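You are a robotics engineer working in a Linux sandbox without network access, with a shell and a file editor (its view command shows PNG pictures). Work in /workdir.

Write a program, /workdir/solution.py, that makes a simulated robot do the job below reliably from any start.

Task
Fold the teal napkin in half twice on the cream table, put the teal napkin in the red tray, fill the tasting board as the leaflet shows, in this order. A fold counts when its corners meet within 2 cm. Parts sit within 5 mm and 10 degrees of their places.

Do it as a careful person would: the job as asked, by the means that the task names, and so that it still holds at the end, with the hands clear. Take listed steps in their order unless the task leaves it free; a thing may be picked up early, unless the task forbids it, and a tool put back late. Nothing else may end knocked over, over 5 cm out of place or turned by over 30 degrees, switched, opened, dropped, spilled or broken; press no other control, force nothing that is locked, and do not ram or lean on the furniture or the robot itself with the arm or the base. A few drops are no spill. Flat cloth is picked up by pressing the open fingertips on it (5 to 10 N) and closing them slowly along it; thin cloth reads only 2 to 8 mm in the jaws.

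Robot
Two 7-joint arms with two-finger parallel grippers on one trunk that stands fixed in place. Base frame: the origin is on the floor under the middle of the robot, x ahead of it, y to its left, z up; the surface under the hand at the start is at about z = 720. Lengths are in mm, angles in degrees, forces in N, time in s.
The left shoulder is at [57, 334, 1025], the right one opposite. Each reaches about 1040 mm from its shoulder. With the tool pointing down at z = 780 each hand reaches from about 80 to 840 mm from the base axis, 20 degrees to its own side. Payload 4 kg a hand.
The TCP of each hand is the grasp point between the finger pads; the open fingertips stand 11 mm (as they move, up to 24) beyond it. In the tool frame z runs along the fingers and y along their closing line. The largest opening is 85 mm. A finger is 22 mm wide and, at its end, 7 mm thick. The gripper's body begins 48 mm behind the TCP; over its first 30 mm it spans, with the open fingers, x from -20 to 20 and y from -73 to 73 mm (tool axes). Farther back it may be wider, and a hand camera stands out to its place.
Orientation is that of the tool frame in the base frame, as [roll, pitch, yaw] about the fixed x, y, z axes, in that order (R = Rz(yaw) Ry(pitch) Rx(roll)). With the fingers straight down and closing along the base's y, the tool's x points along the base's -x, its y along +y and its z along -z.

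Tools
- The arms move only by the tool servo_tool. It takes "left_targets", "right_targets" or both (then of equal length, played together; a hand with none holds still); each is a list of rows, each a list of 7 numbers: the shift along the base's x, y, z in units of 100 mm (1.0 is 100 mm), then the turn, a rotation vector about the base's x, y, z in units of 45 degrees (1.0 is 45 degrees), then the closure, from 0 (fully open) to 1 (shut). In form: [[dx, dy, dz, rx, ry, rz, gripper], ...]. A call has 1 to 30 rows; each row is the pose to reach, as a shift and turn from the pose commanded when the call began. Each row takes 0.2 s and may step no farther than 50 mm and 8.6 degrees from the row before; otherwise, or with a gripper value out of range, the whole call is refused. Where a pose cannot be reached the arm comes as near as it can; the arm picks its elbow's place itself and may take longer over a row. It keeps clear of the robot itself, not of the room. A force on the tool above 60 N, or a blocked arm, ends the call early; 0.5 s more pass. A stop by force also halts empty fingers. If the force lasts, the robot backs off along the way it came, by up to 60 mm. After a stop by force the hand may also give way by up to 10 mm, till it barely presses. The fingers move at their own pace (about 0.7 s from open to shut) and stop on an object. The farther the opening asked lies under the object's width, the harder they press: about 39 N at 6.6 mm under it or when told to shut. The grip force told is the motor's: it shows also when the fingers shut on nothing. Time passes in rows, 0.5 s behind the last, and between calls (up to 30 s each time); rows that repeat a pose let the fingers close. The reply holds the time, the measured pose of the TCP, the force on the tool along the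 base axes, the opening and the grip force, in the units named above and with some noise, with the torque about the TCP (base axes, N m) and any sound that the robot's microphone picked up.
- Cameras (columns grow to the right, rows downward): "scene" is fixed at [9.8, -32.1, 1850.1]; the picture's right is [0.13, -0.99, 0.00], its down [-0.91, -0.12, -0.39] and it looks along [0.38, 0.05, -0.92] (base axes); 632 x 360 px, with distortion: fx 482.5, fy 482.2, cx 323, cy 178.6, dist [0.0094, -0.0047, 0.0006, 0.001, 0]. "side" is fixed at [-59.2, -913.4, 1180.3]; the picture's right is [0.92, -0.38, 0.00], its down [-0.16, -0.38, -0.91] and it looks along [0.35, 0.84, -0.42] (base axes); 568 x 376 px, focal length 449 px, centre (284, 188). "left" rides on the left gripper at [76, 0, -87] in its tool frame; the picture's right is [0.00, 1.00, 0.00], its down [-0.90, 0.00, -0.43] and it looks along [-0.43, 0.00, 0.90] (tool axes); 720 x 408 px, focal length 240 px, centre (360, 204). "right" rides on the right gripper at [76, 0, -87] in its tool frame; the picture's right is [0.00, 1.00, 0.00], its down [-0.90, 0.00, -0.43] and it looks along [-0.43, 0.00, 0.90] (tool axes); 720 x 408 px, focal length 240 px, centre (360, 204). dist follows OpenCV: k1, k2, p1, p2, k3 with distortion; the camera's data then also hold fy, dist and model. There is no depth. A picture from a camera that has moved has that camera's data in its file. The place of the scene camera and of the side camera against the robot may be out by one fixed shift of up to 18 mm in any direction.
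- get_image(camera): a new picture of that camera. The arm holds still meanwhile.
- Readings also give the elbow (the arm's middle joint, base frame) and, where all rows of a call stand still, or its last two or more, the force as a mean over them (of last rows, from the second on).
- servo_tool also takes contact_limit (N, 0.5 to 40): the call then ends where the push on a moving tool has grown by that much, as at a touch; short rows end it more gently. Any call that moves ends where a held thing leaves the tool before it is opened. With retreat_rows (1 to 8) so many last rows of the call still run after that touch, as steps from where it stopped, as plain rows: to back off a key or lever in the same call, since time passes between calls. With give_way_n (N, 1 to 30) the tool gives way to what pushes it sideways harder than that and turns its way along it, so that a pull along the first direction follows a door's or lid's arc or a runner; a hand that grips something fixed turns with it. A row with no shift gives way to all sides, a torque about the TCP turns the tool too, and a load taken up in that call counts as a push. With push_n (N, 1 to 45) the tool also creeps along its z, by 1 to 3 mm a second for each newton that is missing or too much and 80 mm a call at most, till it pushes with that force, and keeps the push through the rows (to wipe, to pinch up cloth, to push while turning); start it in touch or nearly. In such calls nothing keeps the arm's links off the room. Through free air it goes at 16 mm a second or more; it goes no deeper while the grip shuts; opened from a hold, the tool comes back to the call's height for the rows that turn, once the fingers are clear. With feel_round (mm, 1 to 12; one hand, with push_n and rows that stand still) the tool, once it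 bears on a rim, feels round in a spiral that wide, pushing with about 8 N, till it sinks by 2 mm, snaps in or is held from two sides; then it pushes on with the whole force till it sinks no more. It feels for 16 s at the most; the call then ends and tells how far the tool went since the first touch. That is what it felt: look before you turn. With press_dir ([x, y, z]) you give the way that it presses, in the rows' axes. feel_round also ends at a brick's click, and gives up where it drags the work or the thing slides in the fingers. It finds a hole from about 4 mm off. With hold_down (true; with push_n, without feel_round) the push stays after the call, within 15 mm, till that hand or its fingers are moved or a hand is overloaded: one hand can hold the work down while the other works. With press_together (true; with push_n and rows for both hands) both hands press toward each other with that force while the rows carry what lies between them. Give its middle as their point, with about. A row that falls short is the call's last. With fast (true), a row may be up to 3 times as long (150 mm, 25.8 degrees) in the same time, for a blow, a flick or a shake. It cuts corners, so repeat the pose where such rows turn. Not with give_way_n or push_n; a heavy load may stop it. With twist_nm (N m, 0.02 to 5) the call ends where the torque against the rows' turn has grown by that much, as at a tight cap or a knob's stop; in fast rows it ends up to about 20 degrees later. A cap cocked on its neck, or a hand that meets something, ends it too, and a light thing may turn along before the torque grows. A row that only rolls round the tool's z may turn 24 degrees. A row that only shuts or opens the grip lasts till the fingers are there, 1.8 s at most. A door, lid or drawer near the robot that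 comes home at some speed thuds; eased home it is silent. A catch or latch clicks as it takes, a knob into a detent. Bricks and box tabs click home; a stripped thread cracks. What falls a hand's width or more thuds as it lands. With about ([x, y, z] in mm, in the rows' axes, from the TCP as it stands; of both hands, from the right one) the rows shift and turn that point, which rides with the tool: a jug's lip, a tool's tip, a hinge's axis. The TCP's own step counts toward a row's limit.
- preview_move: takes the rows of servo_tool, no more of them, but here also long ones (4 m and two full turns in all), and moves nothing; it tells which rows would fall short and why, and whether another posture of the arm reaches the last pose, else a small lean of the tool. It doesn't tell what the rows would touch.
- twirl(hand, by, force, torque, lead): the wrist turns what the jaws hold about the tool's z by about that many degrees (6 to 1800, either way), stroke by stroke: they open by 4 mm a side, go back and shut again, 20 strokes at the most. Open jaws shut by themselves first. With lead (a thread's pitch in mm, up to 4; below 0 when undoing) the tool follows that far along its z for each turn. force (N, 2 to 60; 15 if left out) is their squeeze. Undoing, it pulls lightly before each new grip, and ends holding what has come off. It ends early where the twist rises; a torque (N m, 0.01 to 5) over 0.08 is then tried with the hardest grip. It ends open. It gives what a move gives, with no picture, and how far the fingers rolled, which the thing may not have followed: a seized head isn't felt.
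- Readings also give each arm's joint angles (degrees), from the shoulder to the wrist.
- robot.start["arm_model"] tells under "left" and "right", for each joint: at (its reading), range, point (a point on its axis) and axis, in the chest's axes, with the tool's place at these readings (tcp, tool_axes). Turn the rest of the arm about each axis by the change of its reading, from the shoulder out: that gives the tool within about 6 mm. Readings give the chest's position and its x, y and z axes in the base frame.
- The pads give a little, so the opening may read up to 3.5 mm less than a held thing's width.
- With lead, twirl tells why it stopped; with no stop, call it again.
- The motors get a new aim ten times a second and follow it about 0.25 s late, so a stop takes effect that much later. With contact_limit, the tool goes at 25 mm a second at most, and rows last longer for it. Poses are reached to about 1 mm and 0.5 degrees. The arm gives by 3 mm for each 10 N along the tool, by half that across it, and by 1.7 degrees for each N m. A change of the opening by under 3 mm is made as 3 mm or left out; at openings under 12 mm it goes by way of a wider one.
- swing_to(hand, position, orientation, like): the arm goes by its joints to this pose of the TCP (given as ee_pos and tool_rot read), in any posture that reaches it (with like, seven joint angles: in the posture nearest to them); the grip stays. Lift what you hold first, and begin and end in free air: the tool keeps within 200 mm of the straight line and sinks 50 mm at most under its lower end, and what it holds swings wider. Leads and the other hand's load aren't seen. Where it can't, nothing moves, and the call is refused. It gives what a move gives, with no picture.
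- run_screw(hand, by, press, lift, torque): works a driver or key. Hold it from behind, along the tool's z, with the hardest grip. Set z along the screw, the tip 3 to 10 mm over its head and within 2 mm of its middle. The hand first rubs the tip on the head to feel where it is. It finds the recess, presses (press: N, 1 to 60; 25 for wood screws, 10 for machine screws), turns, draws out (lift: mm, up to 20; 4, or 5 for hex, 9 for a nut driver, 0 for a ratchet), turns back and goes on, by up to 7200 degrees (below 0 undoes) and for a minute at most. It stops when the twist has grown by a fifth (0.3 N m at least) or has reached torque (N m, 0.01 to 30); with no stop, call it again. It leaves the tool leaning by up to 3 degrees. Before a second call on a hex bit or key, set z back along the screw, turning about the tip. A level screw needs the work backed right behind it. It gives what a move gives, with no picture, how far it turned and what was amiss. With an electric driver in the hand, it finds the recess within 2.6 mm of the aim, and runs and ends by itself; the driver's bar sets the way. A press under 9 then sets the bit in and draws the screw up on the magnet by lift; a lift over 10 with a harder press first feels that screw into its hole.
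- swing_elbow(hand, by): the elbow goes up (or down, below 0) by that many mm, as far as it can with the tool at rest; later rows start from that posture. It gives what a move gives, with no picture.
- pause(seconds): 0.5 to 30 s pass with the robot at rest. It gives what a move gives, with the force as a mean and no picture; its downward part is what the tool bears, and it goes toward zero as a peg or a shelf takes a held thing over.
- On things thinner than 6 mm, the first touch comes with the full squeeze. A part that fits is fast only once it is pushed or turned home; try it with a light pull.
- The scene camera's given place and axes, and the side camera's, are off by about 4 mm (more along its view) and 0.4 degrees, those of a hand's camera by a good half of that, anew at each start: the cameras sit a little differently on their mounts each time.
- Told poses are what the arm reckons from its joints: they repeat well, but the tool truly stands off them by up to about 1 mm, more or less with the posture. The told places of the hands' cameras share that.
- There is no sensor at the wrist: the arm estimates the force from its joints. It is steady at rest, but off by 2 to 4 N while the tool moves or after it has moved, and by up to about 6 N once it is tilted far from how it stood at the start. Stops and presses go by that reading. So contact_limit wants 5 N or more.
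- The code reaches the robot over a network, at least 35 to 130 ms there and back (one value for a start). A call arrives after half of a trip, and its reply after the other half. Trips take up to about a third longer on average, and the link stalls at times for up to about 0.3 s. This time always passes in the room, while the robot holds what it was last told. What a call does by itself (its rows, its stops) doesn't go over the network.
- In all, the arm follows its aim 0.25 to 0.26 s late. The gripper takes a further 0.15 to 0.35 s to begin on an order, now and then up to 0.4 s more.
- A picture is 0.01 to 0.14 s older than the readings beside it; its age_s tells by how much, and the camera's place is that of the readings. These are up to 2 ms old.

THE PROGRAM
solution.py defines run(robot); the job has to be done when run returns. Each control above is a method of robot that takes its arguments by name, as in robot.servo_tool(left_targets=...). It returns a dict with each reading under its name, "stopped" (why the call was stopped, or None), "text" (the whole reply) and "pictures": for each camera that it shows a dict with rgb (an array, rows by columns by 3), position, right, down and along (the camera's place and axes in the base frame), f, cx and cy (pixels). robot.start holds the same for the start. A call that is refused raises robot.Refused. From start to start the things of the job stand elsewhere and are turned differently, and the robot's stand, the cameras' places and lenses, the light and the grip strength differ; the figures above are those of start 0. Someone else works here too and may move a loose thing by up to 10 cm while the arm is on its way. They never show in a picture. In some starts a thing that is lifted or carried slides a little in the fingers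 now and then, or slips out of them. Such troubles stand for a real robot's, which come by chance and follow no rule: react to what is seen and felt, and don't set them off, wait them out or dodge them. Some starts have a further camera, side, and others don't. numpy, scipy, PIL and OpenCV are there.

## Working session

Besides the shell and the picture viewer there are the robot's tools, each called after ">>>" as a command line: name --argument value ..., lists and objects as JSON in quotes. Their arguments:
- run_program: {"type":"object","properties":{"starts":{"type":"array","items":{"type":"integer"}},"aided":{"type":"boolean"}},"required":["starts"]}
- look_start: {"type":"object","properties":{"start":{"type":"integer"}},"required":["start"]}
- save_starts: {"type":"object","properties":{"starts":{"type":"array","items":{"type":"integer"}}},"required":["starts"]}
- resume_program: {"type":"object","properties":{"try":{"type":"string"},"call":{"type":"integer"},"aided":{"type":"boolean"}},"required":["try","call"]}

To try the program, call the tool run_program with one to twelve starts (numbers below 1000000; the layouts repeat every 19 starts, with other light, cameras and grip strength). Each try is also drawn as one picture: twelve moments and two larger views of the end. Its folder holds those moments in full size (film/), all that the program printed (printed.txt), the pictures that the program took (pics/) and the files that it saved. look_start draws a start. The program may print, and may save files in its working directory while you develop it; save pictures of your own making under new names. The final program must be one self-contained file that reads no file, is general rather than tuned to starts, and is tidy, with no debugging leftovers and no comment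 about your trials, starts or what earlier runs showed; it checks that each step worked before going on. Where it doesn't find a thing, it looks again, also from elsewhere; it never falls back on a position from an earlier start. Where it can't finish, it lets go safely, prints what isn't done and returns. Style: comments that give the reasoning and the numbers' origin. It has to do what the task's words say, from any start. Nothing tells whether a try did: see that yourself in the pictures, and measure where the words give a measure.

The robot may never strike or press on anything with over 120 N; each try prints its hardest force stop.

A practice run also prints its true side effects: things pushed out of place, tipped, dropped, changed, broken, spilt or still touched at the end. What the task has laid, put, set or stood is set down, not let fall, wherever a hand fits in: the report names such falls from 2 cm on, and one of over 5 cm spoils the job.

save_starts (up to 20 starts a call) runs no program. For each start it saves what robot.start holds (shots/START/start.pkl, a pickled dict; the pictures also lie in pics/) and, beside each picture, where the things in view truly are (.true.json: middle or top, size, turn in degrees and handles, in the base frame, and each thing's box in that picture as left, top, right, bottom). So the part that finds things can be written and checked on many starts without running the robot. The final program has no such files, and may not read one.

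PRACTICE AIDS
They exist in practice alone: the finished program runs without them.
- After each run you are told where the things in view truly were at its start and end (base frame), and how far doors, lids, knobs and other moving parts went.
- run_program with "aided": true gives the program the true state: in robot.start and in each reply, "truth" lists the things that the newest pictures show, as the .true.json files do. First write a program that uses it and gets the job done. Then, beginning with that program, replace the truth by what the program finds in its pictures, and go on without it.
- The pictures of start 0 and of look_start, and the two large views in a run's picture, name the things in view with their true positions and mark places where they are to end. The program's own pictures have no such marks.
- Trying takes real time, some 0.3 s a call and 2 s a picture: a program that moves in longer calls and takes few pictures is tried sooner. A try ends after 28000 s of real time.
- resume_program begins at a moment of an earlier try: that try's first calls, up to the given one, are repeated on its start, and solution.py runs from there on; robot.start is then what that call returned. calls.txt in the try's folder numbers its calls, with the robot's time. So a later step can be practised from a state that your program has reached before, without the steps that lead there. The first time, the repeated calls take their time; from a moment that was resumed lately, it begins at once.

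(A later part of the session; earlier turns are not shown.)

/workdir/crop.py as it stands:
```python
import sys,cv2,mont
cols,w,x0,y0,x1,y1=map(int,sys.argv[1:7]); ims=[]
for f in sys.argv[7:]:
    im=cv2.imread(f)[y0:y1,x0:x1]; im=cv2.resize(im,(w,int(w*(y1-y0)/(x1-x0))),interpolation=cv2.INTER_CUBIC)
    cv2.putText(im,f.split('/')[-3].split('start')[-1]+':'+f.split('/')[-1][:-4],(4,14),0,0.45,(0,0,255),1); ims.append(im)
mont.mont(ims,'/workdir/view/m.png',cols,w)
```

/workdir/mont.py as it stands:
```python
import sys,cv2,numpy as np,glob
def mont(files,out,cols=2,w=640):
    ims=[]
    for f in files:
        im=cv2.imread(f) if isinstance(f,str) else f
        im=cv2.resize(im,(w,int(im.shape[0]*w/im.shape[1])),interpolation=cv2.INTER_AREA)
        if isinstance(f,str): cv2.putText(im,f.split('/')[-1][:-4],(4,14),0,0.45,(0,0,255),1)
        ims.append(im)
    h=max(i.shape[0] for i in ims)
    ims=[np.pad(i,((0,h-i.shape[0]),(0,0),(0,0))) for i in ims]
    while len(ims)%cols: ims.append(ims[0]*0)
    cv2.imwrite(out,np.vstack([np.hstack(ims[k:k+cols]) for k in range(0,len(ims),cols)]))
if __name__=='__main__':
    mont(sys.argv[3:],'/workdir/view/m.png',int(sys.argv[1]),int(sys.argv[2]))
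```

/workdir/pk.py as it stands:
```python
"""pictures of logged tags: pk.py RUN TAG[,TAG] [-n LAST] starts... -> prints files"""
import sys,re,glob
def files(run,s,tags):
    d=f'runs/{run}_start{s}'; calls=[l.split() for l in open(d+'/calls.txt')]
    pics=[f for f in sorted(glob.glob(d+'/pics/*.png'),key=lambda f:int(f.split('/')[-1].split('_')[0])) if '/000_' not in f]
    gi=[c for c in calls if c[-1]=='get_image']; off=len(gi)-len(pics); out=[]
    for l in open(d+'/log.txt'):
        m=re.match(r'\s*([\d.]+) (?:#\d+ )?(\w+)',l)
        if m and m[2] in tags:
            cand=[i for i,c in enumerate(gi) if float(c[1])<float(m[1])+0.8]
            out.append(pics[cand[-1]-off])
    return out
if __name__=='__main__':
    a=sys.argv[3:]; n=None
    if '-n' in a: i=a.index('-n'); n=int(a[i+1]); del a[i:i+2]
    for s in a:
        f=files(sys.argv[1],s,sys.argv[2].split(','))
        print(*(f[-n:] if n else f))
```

View /workdir/view/m.png

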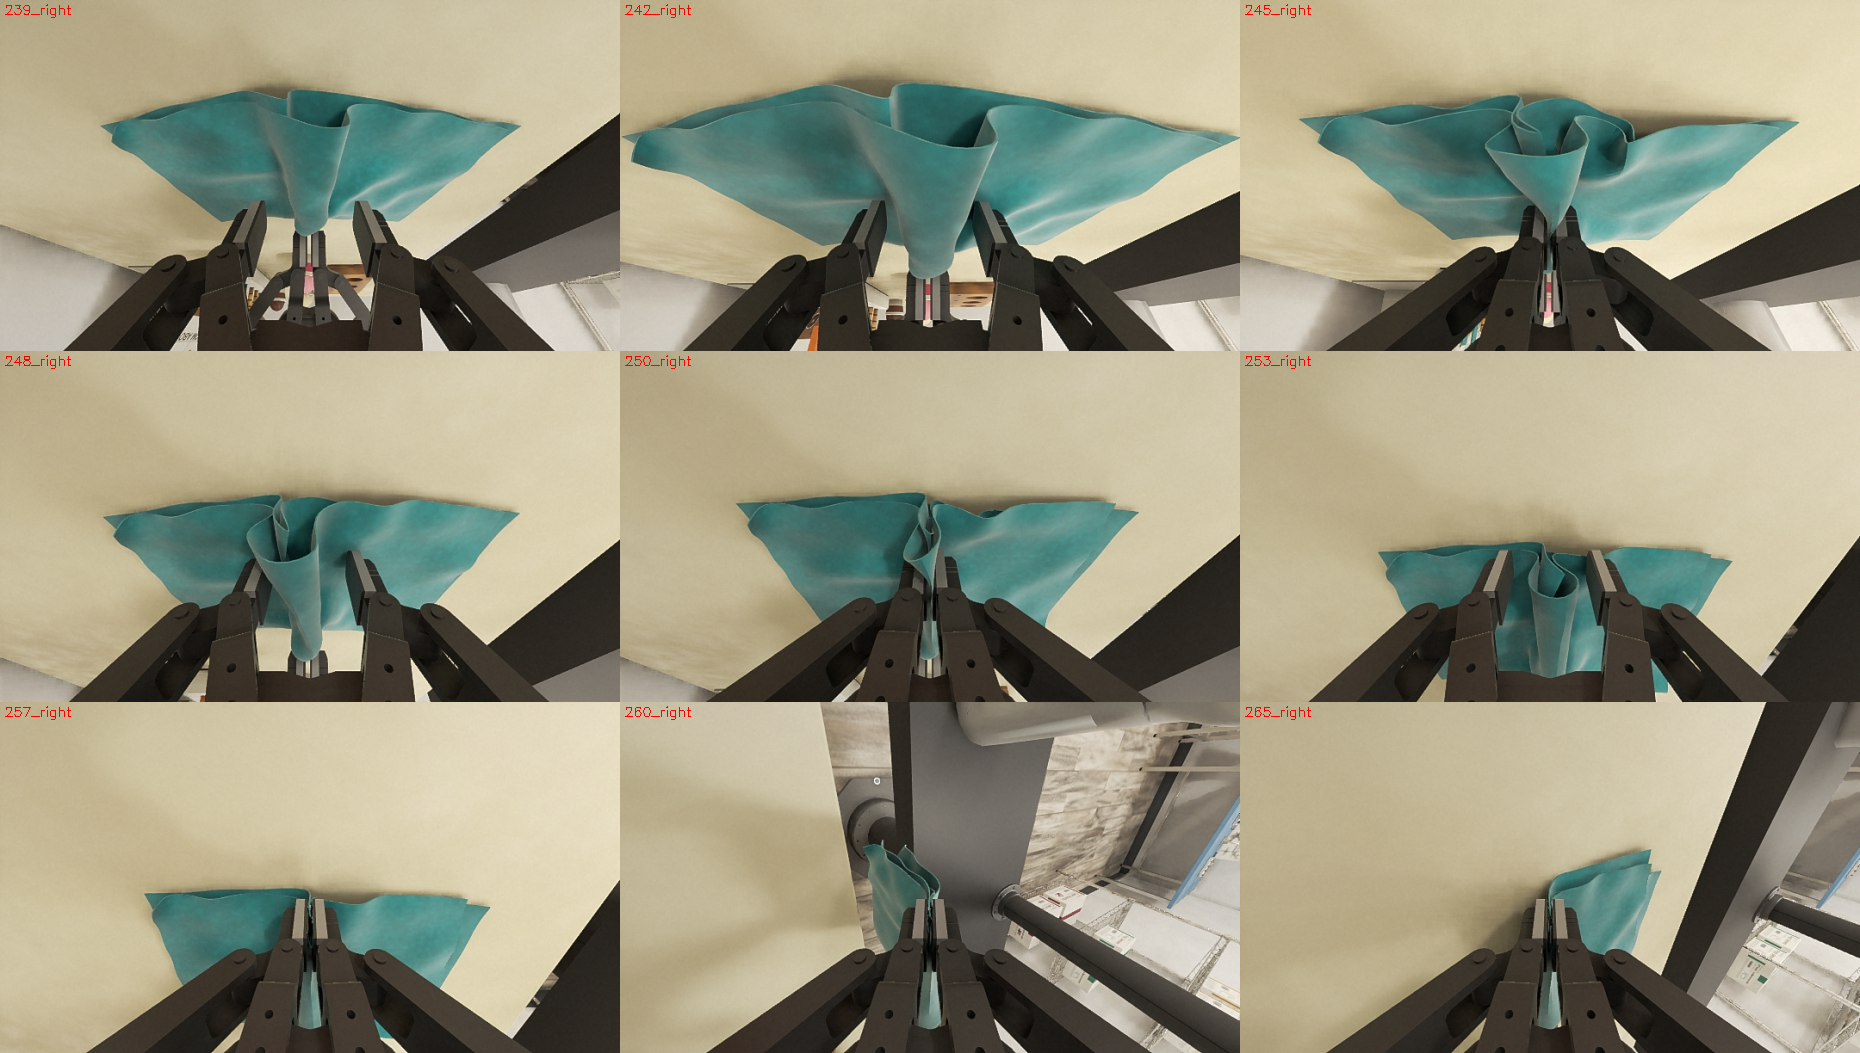

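```bash
cd /workdir; ls -d runs/05[5-9]* runs/06[0-3]* | tr '\n' ' '; echo; python3 fs.py 057 | cut -c1-700; for r in 058 059 060 061 062; do for d in runs/${r}_*; do echo == $d; grep -E "pinched|hang|dragged|stage|V " $d/log.txt | cut -c1-170 | tail -8; done; done
```

```text
runs/055_start57 runs/056_start57 runs/057_start76 runs/057_start77 runs/057_start78 runs/057_start79 runs/057_start80 runs/057_start81 runs/057_start82 runs/057_start83 runs/057_start84 runs/057_start85 runs/057_start86 runs/057_start87 runs/058_start57 runs/059_start57 runs/060_start57 runs/061_start57 runs/062_start0 runs/062_start19 runs/062_start38 runs/063_start88 runs/063_start89 runs/063_start90 runs/063_start91 runs/063_start92 runs/063_start93 runs/063_start94 runs/063_start95 runs/063_start96 runs/063_start97 runs/063_start98 runs/063_start99 
76
77 
  F295 P2.0/44|2.0/44 U2.0/44|2.0/44 hang 12,15z7/8/0/6 2.0/44|2.0/44 drag 5,8 
    look 5,9[158x318]t9 crea 5,9 look 4,9[158x316]t9 P2.9/43|66.4/0 stag 4,8L293/292 P2.9/44|7.3/4 A2.9/44|3.5/44 pinc 8,14L229/240 U2.9/44|3.5/44 hang 27z2/11/0/3 2.9/44|3.5/44 drag 9 look 9[160x159]t13 
    look 9[160x159]t13 look 9[159x160]t13 p2.4 spin 12 draw 16 look 16[158x159]t25
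78 
  F348 P2.1/37|3.2/5 A2.1/36|2.1/18 U2.1/37|2.1/18 hang 5,18z0/9/9/4 2.1/37|2.1/18 drag 2,4 
    look 2,4[315x159]t7 crea 2,4 look 2,4[160x314]t7 P2.3/37|66.0/0 stag 1,4L302/305 P2.3/36|2.8/37 pinc 5,10L244/255 U2.3/37|2.8/37 hang 32z17/24/17/0 2.3/37|2.8/37 drag 19 look 19[171x160]t33 
    look 19[169x160]t33 look 19[160x170]t21 A85.1/0|2.8/10 A85.1/0|2.3/37 p2.3 spin 21 draw 30 look 30[163x176]t23
79
80 
  F235 P2.0/28|3.2/4 A2.0/28|2.0/20 U2.0/28|2.0/20 hang 18,28z0/7/6/0 2.0/28|2.0/20 drag 4,6 
    look 5,6[317x159]t8 crea 5,6 look 5,6[159x316]t8 P4.4/28|66.0/0 A4.4/28|66.0/0 A4.8/28|66.0/0 A4.8/28|66.0/0 stag 4,5L296/299 P4.8/28|3.6/28 pinc 2,4L245/247 U4.8/27|3.6/28 hang 30z0/3/14/4 4.8/28|3.6/28 drag 9 look 9[156x161]t25 
    look 9[155x161]t25 look 9[159x158]t25 A85.2/0|3.2/13 p2.9 spin 11 draw 25 look 25[163x163]t33
81
82 
  F329 P4.1/2|4.9/4 A2.4/6|3.5/5 A1.9/22|1.9/22 U1.9/22|1.9/22 hang 10,20z7/8/0/2 1.9/22|1.9/22 drag 3,9 
    look 3,9[320x159]t8 crea 3,9 look 3,9[159x318]t8 P3.2/21|65.9/0 stag 4,11L297/300 P3.2/22|3.5/8 A3.2/22|3.2/21 pinc 7,11L246/257 U3.2/22|3.2/22 hang 27z17/26/0/14 2.7/22|3.2/22 drag 25 look 25[160x171]t24 
    look 25[160x170]t24 look 25[173x162]t22 A85.3/0|4.1/5 A85.3/0|2.7/21 p2.7 spin 21 draw 23 look 22[166x162]t25
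83 
  F266 P2.0/31|2.0/32 U2.0/32|2.0/31 hang 12,23z10/10/0/5 2.0/32|2.0/32 drag 6,12 
    look 6,11[158x316]t11 crea 6,12 look 6,12[158x315]t12 P7.2/4|66.1/0 A4.0/4|66.1/0 A2.9/32|66.1/0 stag 7,11L297/300 P2.9/32|12.1/27 A2.9/32|12.4/29 A2.9/31|3.6/4 A2.9/32|3.2/7 pinc 8,10L244/254 U2.9/32|3.2/7 hang 34z22/28/0/22 2.9/31|3.2/8 drag 27 look 26[160x174]t18 
    look 26[173x160]t18 look 27[160x174]t18 p2.3 spin 25 draw 26 look 26[164x168]t28
84
85 
  F275 P2.1/33|2.1/33 U2.1/33|2.1/32 hang 21,21z7/8/0/0 2.1/33|2.1/33 drag 4,13 
    look 4,13[317x159]t12 crea 4,13 look 4,12[158x316]t12 P2.9/34|66.3/0 stag 5,12L290/297 P2.9/33|5.1/7 A2.9/33|3.6/33 pinc 2,11L238/244 U2.9/33|3.6/32 hang 31z3/8/2/0 2.9/32|3.6/32 drag 7 look 7[161x162]t10 
    look 7[160x162]t10 look 7[162x159]t10 p2.5 spin 14 draw 17 look 17[162x162]t28
86 
  F324 P1.9/27|1.9/26 U1.9/26|1.9/26 hang 13,23z1/0/7/9 1.9/27|1.9/26 drag 6,16 
    look 6,16[321x160]t12 crea 6,16 look 6,17[159x320]t12 P2.9/23|66.4/0 stag 6,16L296/285 P2.9/23|7.2/5 A2.9/23|4.0/7 A2.9/23|3.5/10 A2.9/23|3.2/20 pinc 5,38L261/221 U2.9/24|3.2/20 hang 41z0/8/14/31 2.9/23|3.2/20 drag 32 look 32[161x171]t19 
    look 32[161x170]t19 look 33[161x172]t19 A84.8/0|10.9/23 A84.8/0|10.9/27 A84.8/0|9.9/27 p2.4 spin 32 draw 30 look 30[160x167]t25
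87 
  F230 P4.5/2|2.1/23 A2.4/5|2.1/23 A2.4/8|2.1/23 A2.1/22|2.1/22 U2.1/22|2.1/23 hang 17,24z8/10/0/5 2.1/21|2.1/23 drag 5,10 
    look 5,10[161x319]t11 crea 5,10 look 4,11[160x317]t12 P11.7/22|66.3/0 A11.1/23|66.3/0 A11.7/23|66.3/0 A10.8/23|66.3/0 stag 5,10L301/306 P10.5/23|9.9/23 A10.5/22|9.6/22 A10.5/23|9.6/22 A10.5/23|3.9/6 pinc 5,9L243/247 U10.5/23|3.6/5 hang 32z5/11/2/0 2.4/23|3.6/6 drag 21 look 21[166x166]t21 
    look 21[165x165]t21 look 21[168x166]t20 p2.1 spin 26 draw 39 look 39[158x181]t37 GIVEUP putting the napkin in the tray: the napkin lies on th
== runs/058_start57
352.7 #17 stage [[588, -203, 727], [314, -191, 728], [313, -194, 724], [593, -204, 721]] d 274 5 280 8 x 275 279 top 794.0 open 0.4
353.7 #19 stage [[580, -200, 727], [324, -188, 728], [322, -192, 724], [585, -201, 721]] d 256 6 263 8 x 258 261 top 808.0 open 0.37
354.8 #21 stage [[580, -200, 727], [324, -188, 728], [323, -192, 724], [584, -201, 721]] d 256 6 261 7 x 257 260 top 806.0 open 0.38
  pinched l 3.2/18 r 6.8/4
369.9 #26 pinched [[554, -223, 726], [358, -197, 727], [354, -199, 722], [557, -224, 721]] d 198 7 205 6 x 201 201 top 772.0 open 0.3
376.3 #29 hang [[199, -242, 797], [154, -248, 836], [166, -253, 816], [178, -238, 790]] d 60 24 32 22 x 40 53 top 935.0 open 0.09
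385.3 #33 dragged [[391, -248, 721], [420, -248, 731], [382, -252, 729], [381, -245, 724]] d 31 38 9 11 x 13 40 top 778.0 open 0.21
423.7 #50 staged [[629, -176, 721], [605, -174, 736], [638, -173, 729], [638, -180, 723]] d 28 34 9 10 x 12 36 top 746.0 open 0.26
== runs/059_start57
  pinched l 3.2/19 r 66.4/0
348.3 #13 stage [[597, -205, 727], [303, -195, 729], [302, -199, 724], [601, -205, 721]] d 294 6 299 7 x 295 298 top 769.0 open 0.44
  pinched l 3.2/18 r 2.8/11
372.5 #17 pinched [[573, -226, 727], [320, -210, 728], [317, -213, 724], [578, -227, 721]] d 254 6 261 8 x 256 259 top 759.0 open 0.4
378.9 #20 hang [[194, -206, 766], [165, -203, 771], [173, -212, 762], [183, -205, 760]] d 30 15 12 13 x 22 21 top 926.0 open 0.08
387.7 #24 dragged [[362, -204, 720], [354, -223, 723], [353, -231, 723], [355, -202, 722]] d 21 8 29 8 x 29 21 top 768.0 open 0.22
424.8 #41 staged [[623, -193, 721], [628, -169, 725], [627, -163, 724], [631, -195, 722]] d 25 6 32 8 x 30 26 top 744.0 open 0.25
== runs/060_start57
  pinched l 3.2/19 r 66.4/0
350.1 #13 stage [[597, -205, 727], [303, -195, 729], [302, -198, 724], [601, -206, 721]] d 294 6 299 7 x 295 298 top 769.0 open 0.44
363.3 #16 stage [[585, -209, 727], [313, -200, 728], [310, -202, 724], [590, -210, 721]] d 272 5 280 8 x 275 277 top 768.0 open 0.41
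365.4 #18 stage [[575, -250, 726], [314, -211, 729], [311, -211, 723], [583, -229, 721]] d 264 7 273 23 x 267 270 top 768.0 open 0.41
  pinched l 3.2/19 r 3.2/11
368.0 #21 pinched [[570, -263, 726], [324, -235, 729], [321, -235, 724], [578, -241, 721]] d 248 6 257 24 x 251 254 top 754.0 open 0.41
374.4 #24 hang [[207, -259, 780], [169, -234, 777], [177, -238, 768], [189, -238, 767]] d 46 13 12 31 x 39 23 top 922.0 open 0.07
383.3 #28 dragged [[369, -257, 721], [357, -238, 730], [353, -240, 727], [353, -238, 723]] d 24 5 4 25 x 24 8 top 764.0 open 0.24
== runs/061_start57
  pinched l 3.2/19 r 2.8/16
363.9 #16 stage [[577, -217, 727], [321, -206, 728], [317, -208, 724], [582, -217, 721]] d 256 6 265 8 x 260 261 top 769.0 open 0.4
365.9 #18 stage [[578, -217, 727], [320, -205, 729], [316, -208, 724], [582, -217, 721]] d 258 7 266 7 x 262 262 top 769.0 open 0.4
  pinched l 3.2/19 r 4.0/18
370.0 #21 stage [[572, -226, 727], [326, -214, 730], [322, -217, 724], [576, -226, 721]] d 246 8 254 7 x 250 250 top 769.0 open 0.39
371.0 #23 pinched [[572, -235, 727], [325, -219, 729], [321, -222, 724], [576, -235, 721]] d 248 7 255 7 x 251 252 top 760.0 open 0.4
377.5 #26 hang [[197, -234, 775], [164, -234, 782], [172, -235, 771], [185, -235, 770]] d 34 14 13 13 x 25 24 top 925.0 open 0.07
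386.4 #30 dragged [[363, -237, 721], [360, -235, 731], [357, -238, 727], [358, -235, 725]] d 11 6 4 7 x 9 6 top 766.0 open 0.23
== runs/062_start0
== runs/062_start19
== runs/062_start38
```

```bash
cd /workdir; ls -d runs/04* runs/05[0-6]* | sed 's/runs.//' | awk -F_ '{a[$1]=a[$1]" "substr($2,6)} END{for(k in a) print k,a[k]}' | sort; for r in 044 045 046 047 048; do python3 fs.py $r 2>/dev/null | grep -E "crea|^[0-9]" | cut -c1-330; done | head -90; cat exp/q.py; ls q; cat q/*
```

```text
040  0
041  0
042  0
043  0
044  1919 1920 1921 1922 1923 1924 1925 1926 1927 1928 1929 1930
045  38 39 40 41 42 43 44 46 47 50 52 55
046  57 58 59 60 61 62 63 65 66 69 71 74
047  57
048  57
049  57
050  57
051  57
052  57
053  57
054  57
055  57
056  57
1919
1920
1921
1922
1923
1924
1925
1926
1927
1928
1929
1930
38
39 
    look 8,13[158x322]t15 crea 8,13 look 8,12[159x316]t14 P4.9/5|3.2/39 A4.1/10|3.2/39 A2.7/39|3.2/39 pinc 8,8L238/246 hang 68z0/16/12/6 drag 21 look 21[162x162]t29 
40
41 
42
43 
44 
46
47 
    look 4,9[315x160]t8 crea 4,9 look 4,9[159x314]t9 P3.1/20|12.5/16 A3.1/19|2.7/26 pinc 10,15L242/265 hang 39z23/22/0/2 drag 30 TEXT 371.6 ['left hand out of reach, approached as far as th SETBACK the arm fell short of its aim TEXT 372.4 ['left hand out of reach, approached as far as th SETBACK the arm fell short of its aim TEX
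50
52 
55 
    look 4,4[159x320]t10 crea 4,4 look 4,4[159x318]t9 P2.1/30|3.1/40 P8.1/7|3.1/40 A2.3/39|3.1/40 pinc 2,2L243/242 hang 12z5/10/9/0 drag 11 look 12[161x162]t15 
57 
    look 7,9[313x157]t10 crea 7,9 look 6,8[156x312]t9 P3.2/20|3.6/4 A3.2/19|2.8/22 pinc 5,11L248/257 U3.2/20|2.8/21 hang 39z20/28/20/0 3.2/20|2.8/22 drag 33 look 32[159x171]t21 look 32[172x155]t21 
58 
    look 4,10[161x314]t11 crea 4,10 look 4,11[161x315]t12 P2.4/36|2.7/36 pinc 5,12L245/250 U2.4/36|2.7/36 hang 32z17/22/17/0 2.4/36|2.7/36 drag 27 look 27[160x168]t18 look 27[160x170]t18 
59 
    look 5,11[161x318]t11 crea 5,12 look 5,12[160x316]t12 P2.7/27|2.7/26 pinc 7,10L244/241 U2.7/27|2.7/26 hang 37z2/6/2/0 2.7/27|2.7/26 drag 14 look 14[160x164]t12 look 14[161x161]t13 
60
61 
    look 7,11[314x160]t14 crea 7,11 look 7,10[159x311]t12 P2.8/20|6.5/4 A2.8/20|5.3/4 A2.8/20|5.9/2 A2.8/19|4.3/6 pinc 6,9L254/253 U2.8/19|3.7/5 hang 22z0/7/5/14 2.8/20|3.7/4 drag 11 look 12[156x165]t29 look 12[156x163]t20 
62 
    look 2,8[312x156]t9 crea 2,8 look 2,9[156x312]t9 P3.6/7|3.2/19 A2.8/30|3.2/18 pinc 5,9L243/253 U2.8/30|3.2/18 hang 29z16/23/17/0 2.8/30|3.2/18 drag 27 look 27[158x166]t25 look 27[156x166]t20 
63
65
66 
    look 7,10[316x156]t38 crea 7,10 look 6,10[157x312]t19 P8.4/17|3.2/37 A2.9/15|3.2/37 pinc 6,6L234/236 U2.9/15|3.2/37 hang 20z0/0/7/1 2.9/14|3.2/37 drag 10 look 11[159x159]t25 look 22[161x160]t31 
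69
71 
    look 6,8[316x159]t10 crea 6,8 look 8,8[159x316]t10 P2.3/30|2.7/40 pinc 4,10L246/242 U2.3/30|2.7/41 hang 44z32/0/32/37 2.3/30|2.3/41 drag 44 look 43[159x183]t28 look 43[158x184]t27 
74 
    look 4,8[315x158]t9 crea 4,8 look 5,8[158x313]t9 P10.0/40|2.9/40 A10.8/39|2.9/40 A10.4/37|2.9/40 A8.8/34|2.9/39 pinc 7,7L241/247 U8.1/32|2.9/40 hang 38z25/32/22/0 8.1/31|2.9/40 drag 30 look 30[170x170]t17 look 31[171x170]t16 
57
57
def resume(robot,run,start):
    a=X(robot)
    for h in HANDS:
        if a.width(h)<12: a.opening[h]=0.0
    import sys,re; sys.path.insert(0,'/workdir'); import tr
    T={t['name']:t for t in tr.truth(start%19)}; a.picture('scene'); T.update(a.truth); room=Room()
    for k,(size,height,radius) in SHAPES.items():
        t=T[dbg.NAMES.get(k,k+' taster')]; box=Box(t.get('centre',t.get('top')),wrap(t['yaw']+90,90),size,height,radius)
        if k=='table': room.table=box
        else: room.things[k]=box
    for l in open(f'/workdir/runs/{run}_start{start}/log.txt'):
        m=re.match(r'lens (\w+) \[(.*?)\]',l)
        if m: a.lens[m[1]]=np.array(m[2].split(),float)
    job=Job(a,room); n=Napkin(job,Tray(job,Scout(job)),np.array(T['teal napkin']['centre'][:2])); n.choose_spot(); log('FLAT 0')
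    return a,job,n
def fold_tray(n,tray=True,**V):
    dbg.V=V; n.second_fold()
    if tray: n.into_tray()
    else: n.folded()
    dbg.truth('END','scene')
def run(robot):
    f=sorted(glob.glob('/workdir/q/*.py'))[0]; src=open(f).read(); os.rename(f,'variant.txt'); log('VARIANT',f,src.split('\n')[1])
    g=globals(); g['robot']=robot; exec(src,g)cat: 'q/*': No such file or directory
```

```bash
cd /workdir; python3 crop.py 2 900 230 70 490 290 runs/064_start3842/pics/242_right.png runs/064_start3842/pics/245_right.png runs/064_start3842/pics/250_right.png runs/064_start3842/pics/253_right.png
```

```text
(no output)
```

View /workdir/view/m.png

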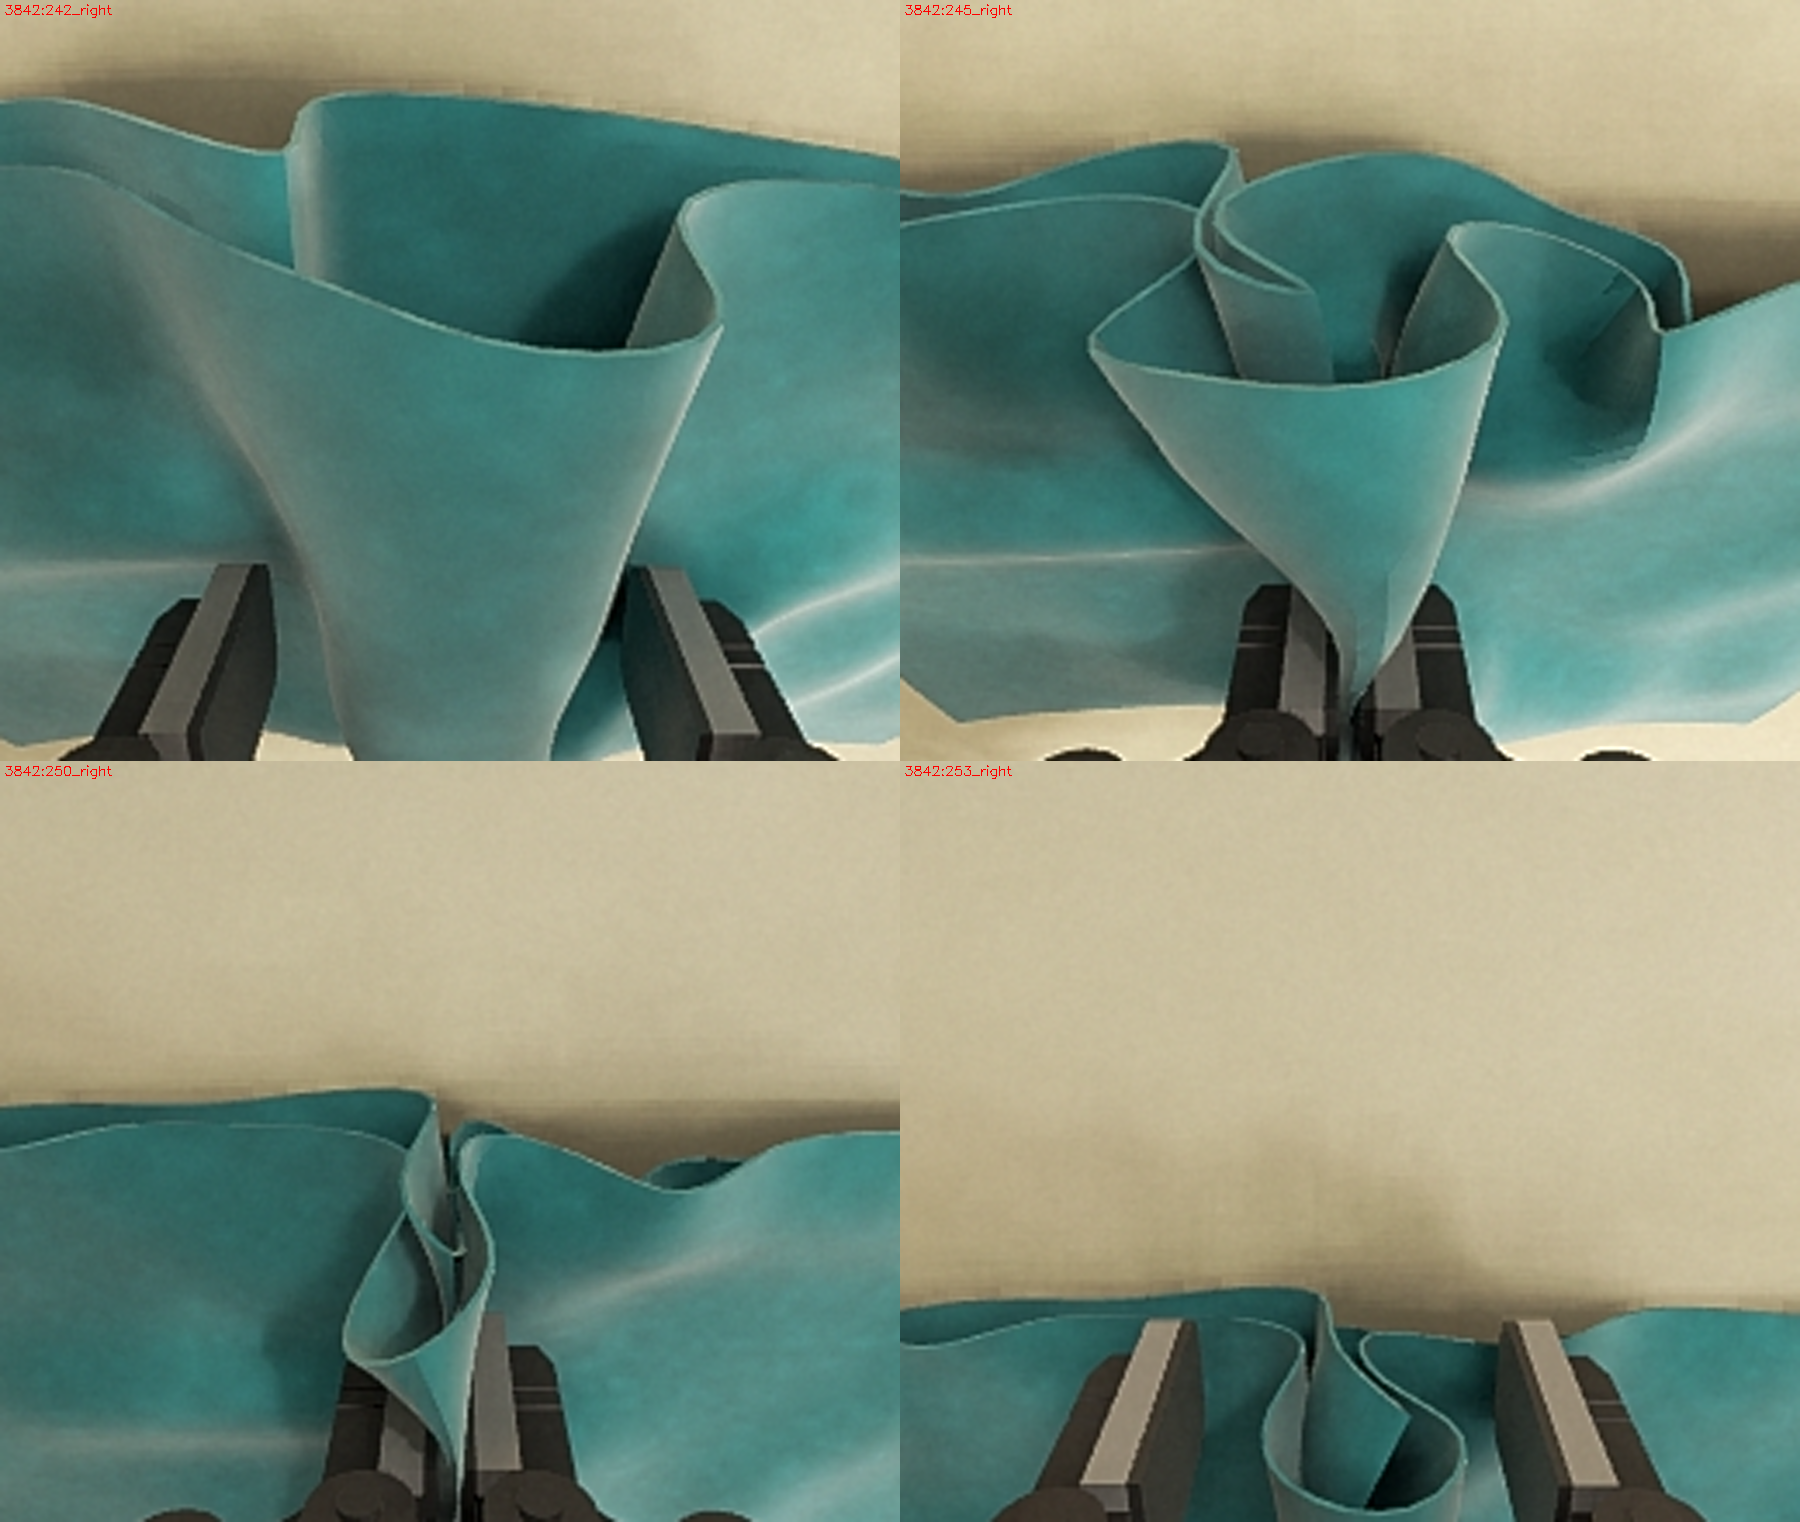

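```bash
cd /workdir; for r in 047 048 049 050 051 052 053 054 055 056 058 059 060 061; do d=runs/${r}_start57; echo "== $r: $(tail -n +2 $d/variant.txt 2>/dev/null | tr '\n' ';' | cut -c1-200)"; grep -E "pinched|hang|dragged|SETBACK" $d/log.txt | sed 's/\[\[.*\]\]//' | cut -c1-100 | tail -7; done; ls runs/047_start57; git -C /workdir log --oneline 2>/dev/null | head
```

```text
== 047: p2(n,g2(n),stages=5,pics=True);hang(n);
  pinched l 2.8/22 r 3.2/22
353.2 #26 pinched  d 243 5 250 8 x 245 248 top 753.0 open 0.4
356.6 #28 hang  d 45 22 16 25 x 36 26 top 919.0 open 0.09
== 048: p2(n,g2(n));hang(n);
  pinched l 2.8/21 r 3.2/19
347.7 #12 pinched  d 243 6 251 8 x 245 249 top 753.0 open 0.41
351.0 #14 hang  d 35 13 13 19 x 29 23 top 919.0 open 0.07
== 049: p2(n,g2(n),force=18);hang(n);
  pinched l 76.4/2 r 74.4/4
416.7 #15 pinched  d 265 6 270 7 x 266 270 top 751.0 open 0.44
418.4 #17 hang  d 272 6 277 9 x 272 277 top 750.0 open 0.45
== 050: n.fold(g2(n,opening=66),2,6.5,480);dbg.truth('end','scene');
  pinched l 3.2/18 r 3.2/18
347.9 #12 pinched  d 242 6 252 11 x 243 251 top 754.0 open 0.4
356.0 #18 hang  d 35 14 38 34 x 25 40 top 922.0 open 0.08
364.2 #22 dragged  d 22 10 15 26 x 18 9 top 763.0 open 0.22
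== 051: fold_tray(n);
  pinched l 3.2/18 r 3.2/21
348.6 #13 pinched  d 243 6 252 9 x 245 250 top 753.0 open 0.4
356.7 #18 hang  d 45 25 28 25 x 34 33 top 919.0 open 0.09
364.8 #22 dragged  d 28 22 12 18 x 11 18 top 761.0 open 0.24
== 052: p2(n,gv(n),lead=3,stages=3,pics=True);hang(n);
  pinched l 3.2/22 r 2.8/22
370.6 #18 pinched  d 247 6 264 17 x 249 262 top 752.0 open 0.42
373.8 #20 hang  d 30 10 27 25 x 21 34 top 918.0 open 0.05
== 053: seq(n,gv(n));hang(n);
  pinched l 3.2/22 r 3.2/14
356.4 #18 pinched  d 243 6 247 7 x 245 245 top 753.0 open 0.4
359.7 #20 hang  d 36 9 19 13 x 29 25 top 918.0 open 0.05
== 054: p2(n,gv(n,opening=48),lead=2,stages=3,pics=True);hang(n);
  pinched l 2.8/22 r 2.0/22
366.3 #17 pinched  d 271 7 288 15 x 276 283 top 742.0 open 0.45
370.3 #19 hang  d 25 55 55 70 x 70 74 top 902.0 open 0.08
== 055: p2(n,gv(n,tilt=(-2,0)),force=10);hang(n);
  pinched l 2.8/18 r 3.6/5
384.2 #15 pinched  d 247 6 254 8 x 248 253 top 752.0 open 0.4
387.4 #17 hang  d 39 10 20 26 x 32 25 top 916.0 open 0.07
== 056: p2(n,gv(n,opening=82),stages=3,pics=True);hang(n);
  pinched l 5.2/3 r 3.6/22
370.9 #18 pinched  d 223 5 238 16 x 225 237 top 754.0 open 0.39
374.2 #20 hang  d 36 15 13 18 x 30 24 top 919.0 open 0.07
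== 058: fold_tray(n,tent=[(25,0),(40,0),(40,15),(55,15),(55,0)],by='corner');
  pinched l 3.2/17 r 66.4/0
  pinched l 3.2/18 r 6.8/4
369.9 #26 pinched  d 198 7 205 6 x 201 201 top 772.0 open 0.3
376.3 #29 hang  d 60 24 32 22 x 40 53 top 935.0 open 0.09
385.3 #33 dragged  d 31 38 9 11 x 13 40 top 778.0 open 0.21
== 059: fold_tray(n,tent=[(25,0)],R=(60,15),air=3,stretch=3,by='corner');
  pinched l 3.2/19 r 66.4/0
  pinched l 3.2/18 r 2.8/11
372.5 #17 pinched  d 254 6 261 8 x 256 259 top 759.0 open 0.4
378.9 #20 hang  d 30 15 12 13 x 22 21 top 926.0 open 0.08
387.7 #24 dragged  d 21 8 29 8 x 29 21 top 768.0 open 0.22
== 060: fold_tray(n,False,tent=[(25,0)],R=(60,15),air=3,stretch=5);
  pinched l 3.2/19 r 66.4/0
  pinched l 3.2/19 r 3.2/11
368.0 #21 pinched  d 248 6 257 24 x 251 254 top 754.0 open 0.41
374.4 #24 hang  d 46 13 12 31 x 39 23 top 922.0 open 0.07
383.3 #28 dragged  d 24 5 4 25 x 24 8 top 764.0 open 0.24
== 061: fold_tray(n,False,tent=[(25,0)],R=(60,15),air=4,stretch=5);
  pinched l 3.2/19 r 66.4/0
  pinched l 3.2/19 r 2.8/16
  pinched l 3.2/19 r 4.0/18
371.0 #23 pinched  d 248 7 255 7 x 251 252 top 760.0 open 0.4
377.5 #26 hang  d 34 14 13 13 x 25 24 top 925.0 open 0.07
386.4 #30 dragged  d 11 6 4 7 x 9 6 top 766.0 open 0.23
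calls.txt
film
film.png
log.txt
pics
printed.txt
solution.py
variant.txt
```

```bash
cd /workdir; python3 mont.py 3 620 $(python3 pk.py 058 stage 57); grep stage runs/058_start57/log.txt | sed 's/\[\[.*\]\]//'
```

```text
350.3 #13 stage  d 290 6 296 8 x 291 295 top 769.0 open 0.44
351.5 #15 stage  d 278 6 283 7 x 279 282 top 790.0 open 0.41
352.7 #17 stage  d 274 5 280 8 x 275 279 top 794.0 open 0.4
353.7 #19 stage  d 256 6 263 8 x 258 261 top 808.0 open 0.37
354.8 #21 stage  d 256 6 261 7 x 257 260 top 806.0 open 0.38
423.7 #50 staged  d 28 34 9 10 x 12 36 top 746.0 open 0.26
```

View /workdir/view/m.png

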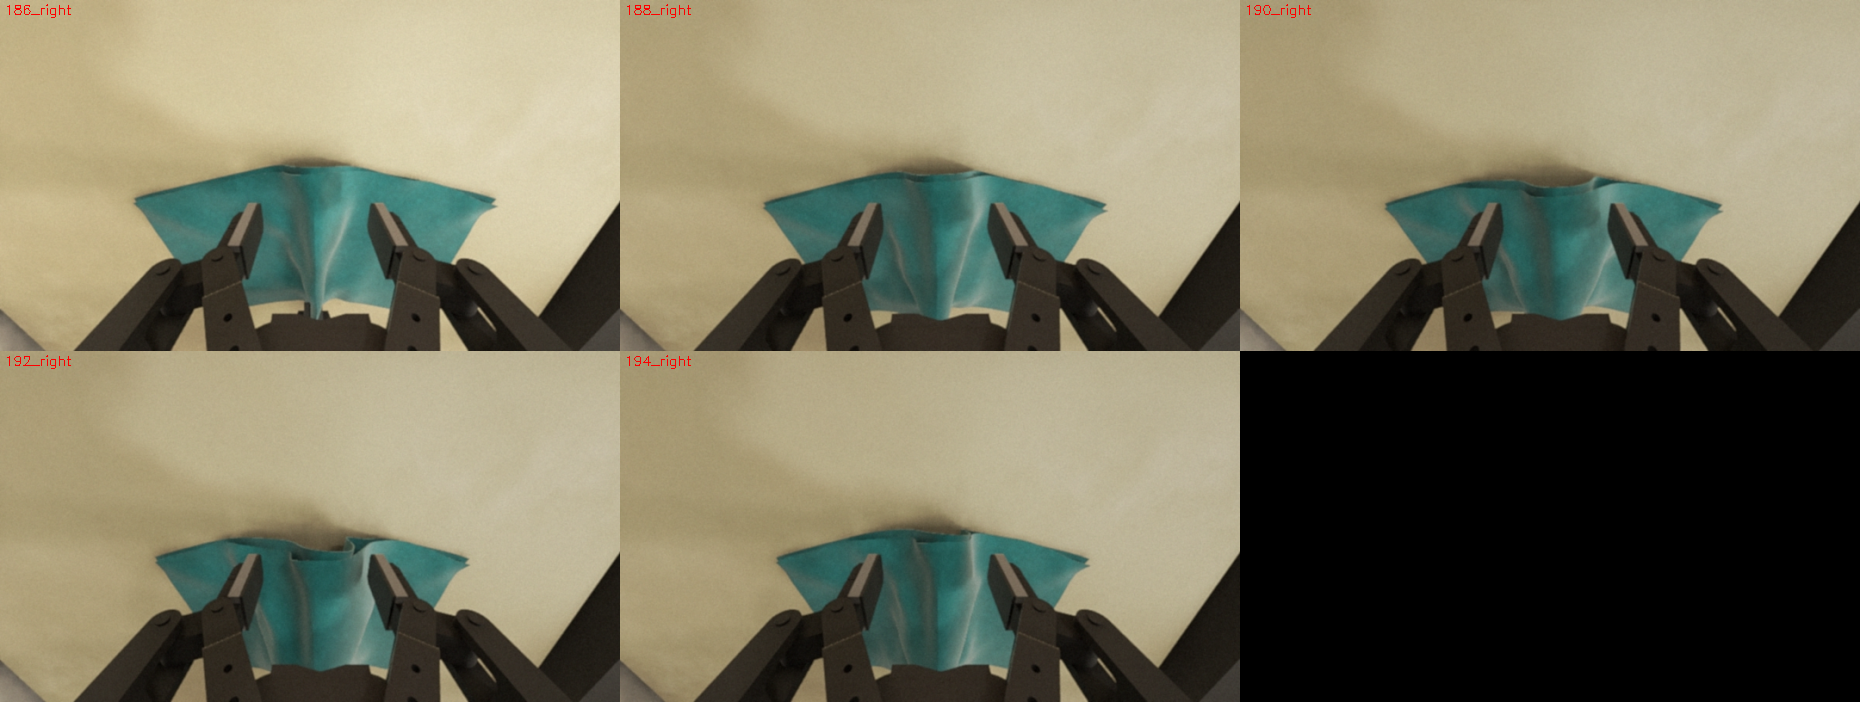

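```bash
cd /workdir; ls runs/047_start57/pics | tail -14 | tr '\n' ' '; ls runs/056_start57/pics | tail -9| tr '\n' ' '; ls runs/052_start57/pics | tail -9| tr '\n' ' '; python3 crop.py 4 470 230 100 490 290 $(ls runs/047_start57/pics/*right.png | tail -7) $(ls runs/056_start57/pics/*right.png | tail -5)
```

```text
191_left.json 191_left.png 193_right.json 193_right.png 194_left.json 194_left.png 196_right.json 196_right.png 197_left.json 197_left.png 198_right.json 198_right.png 200_right.json 200_right.png 173_scene.png 175_right.json 175_right.png 186_right.json 186_right.png 192_right.json 192_right.png 194_right.json 194_right.png 173_scene.png 175_right.json 175_right.png 186_right.json 186_right.png 192_right.json 192_right.png 194_right.json 194_right.png 
```

View /workdir/view/m.png

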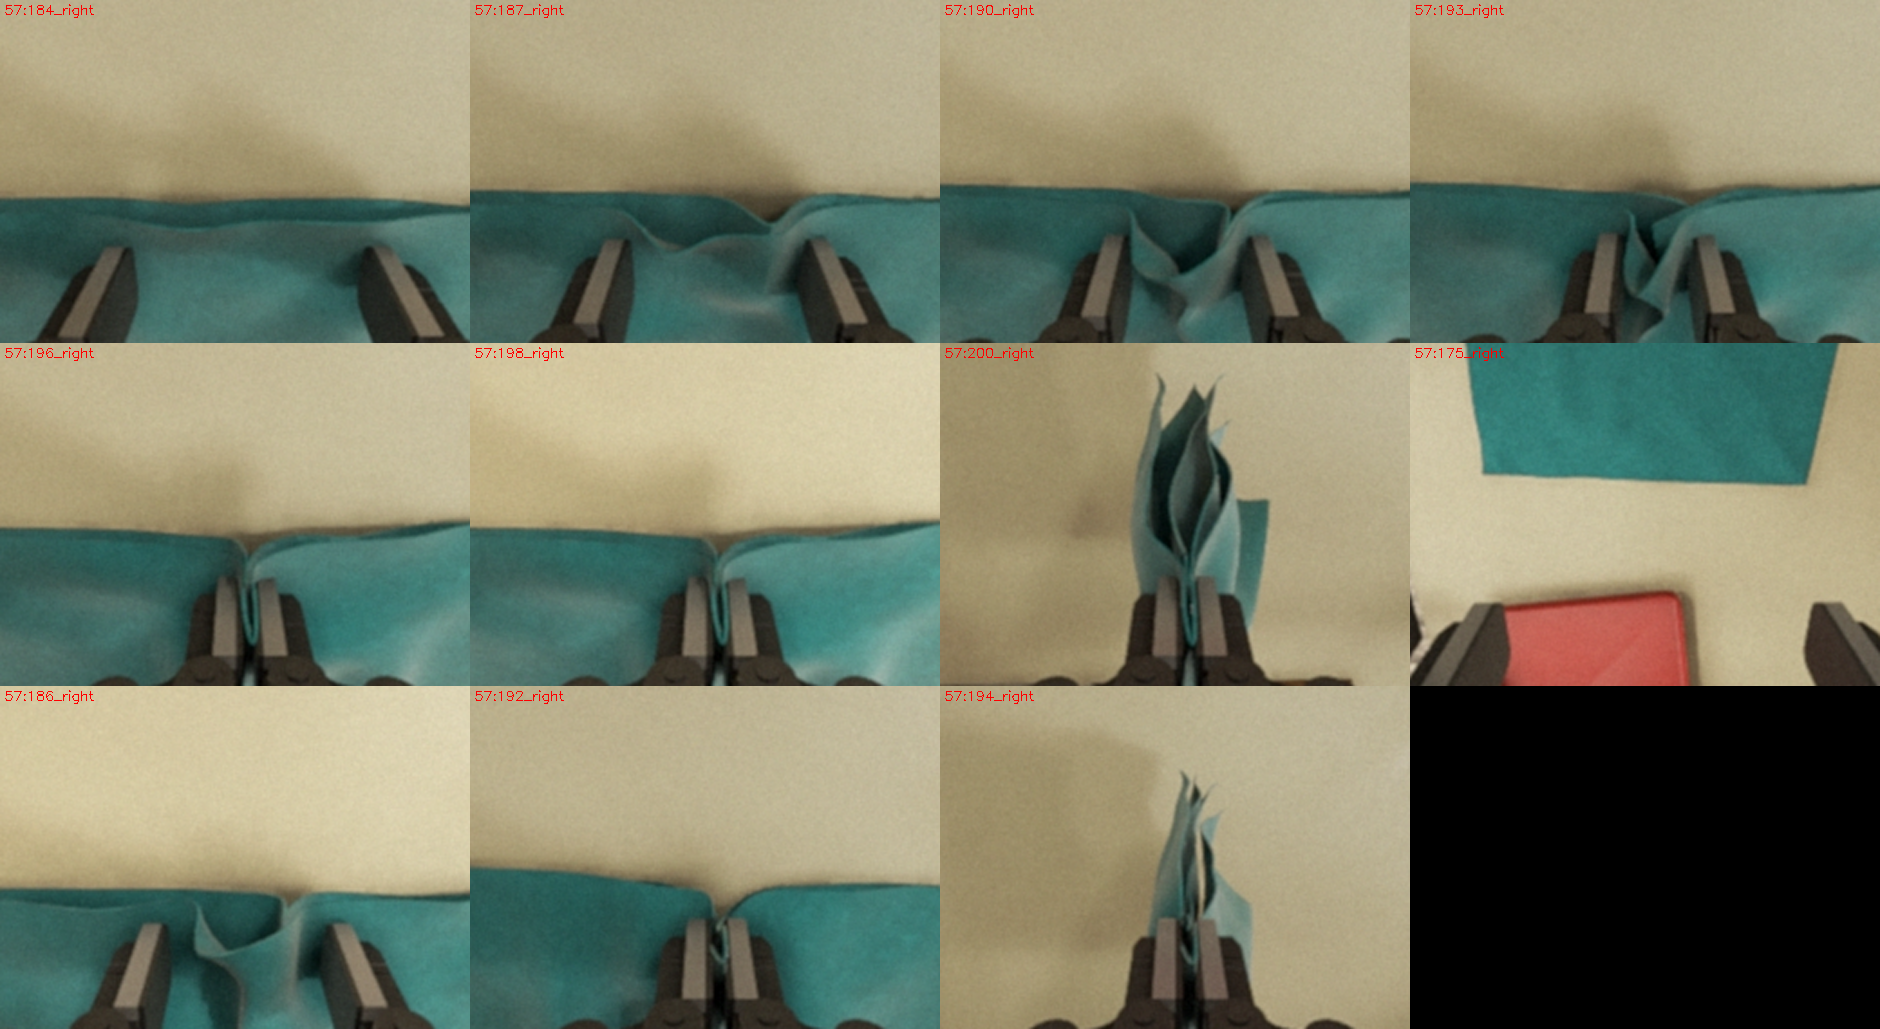

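```bash
cd /workdir; for d in runs/0[0-3]*/ runs/04[0-3]*/; do n=$(grep -c -E "dragged" $d/log.txt 2>/dev/null); [ "${n:-0}" -ge 2 ] && { echo "== $d $(grep -h -E 'second|, 2,|,2,' $d/solution.py | grep -E 'fold\(|opening|pinch_layers' | tail -1 | cut -c1-110)"; grep -E "pinched|dragged|again" $d/log.txt | sed 's/\[\[.*\]\]//' | cut -c1-70 | tail -4; }; done | head -120
```

```text
(no output)
```

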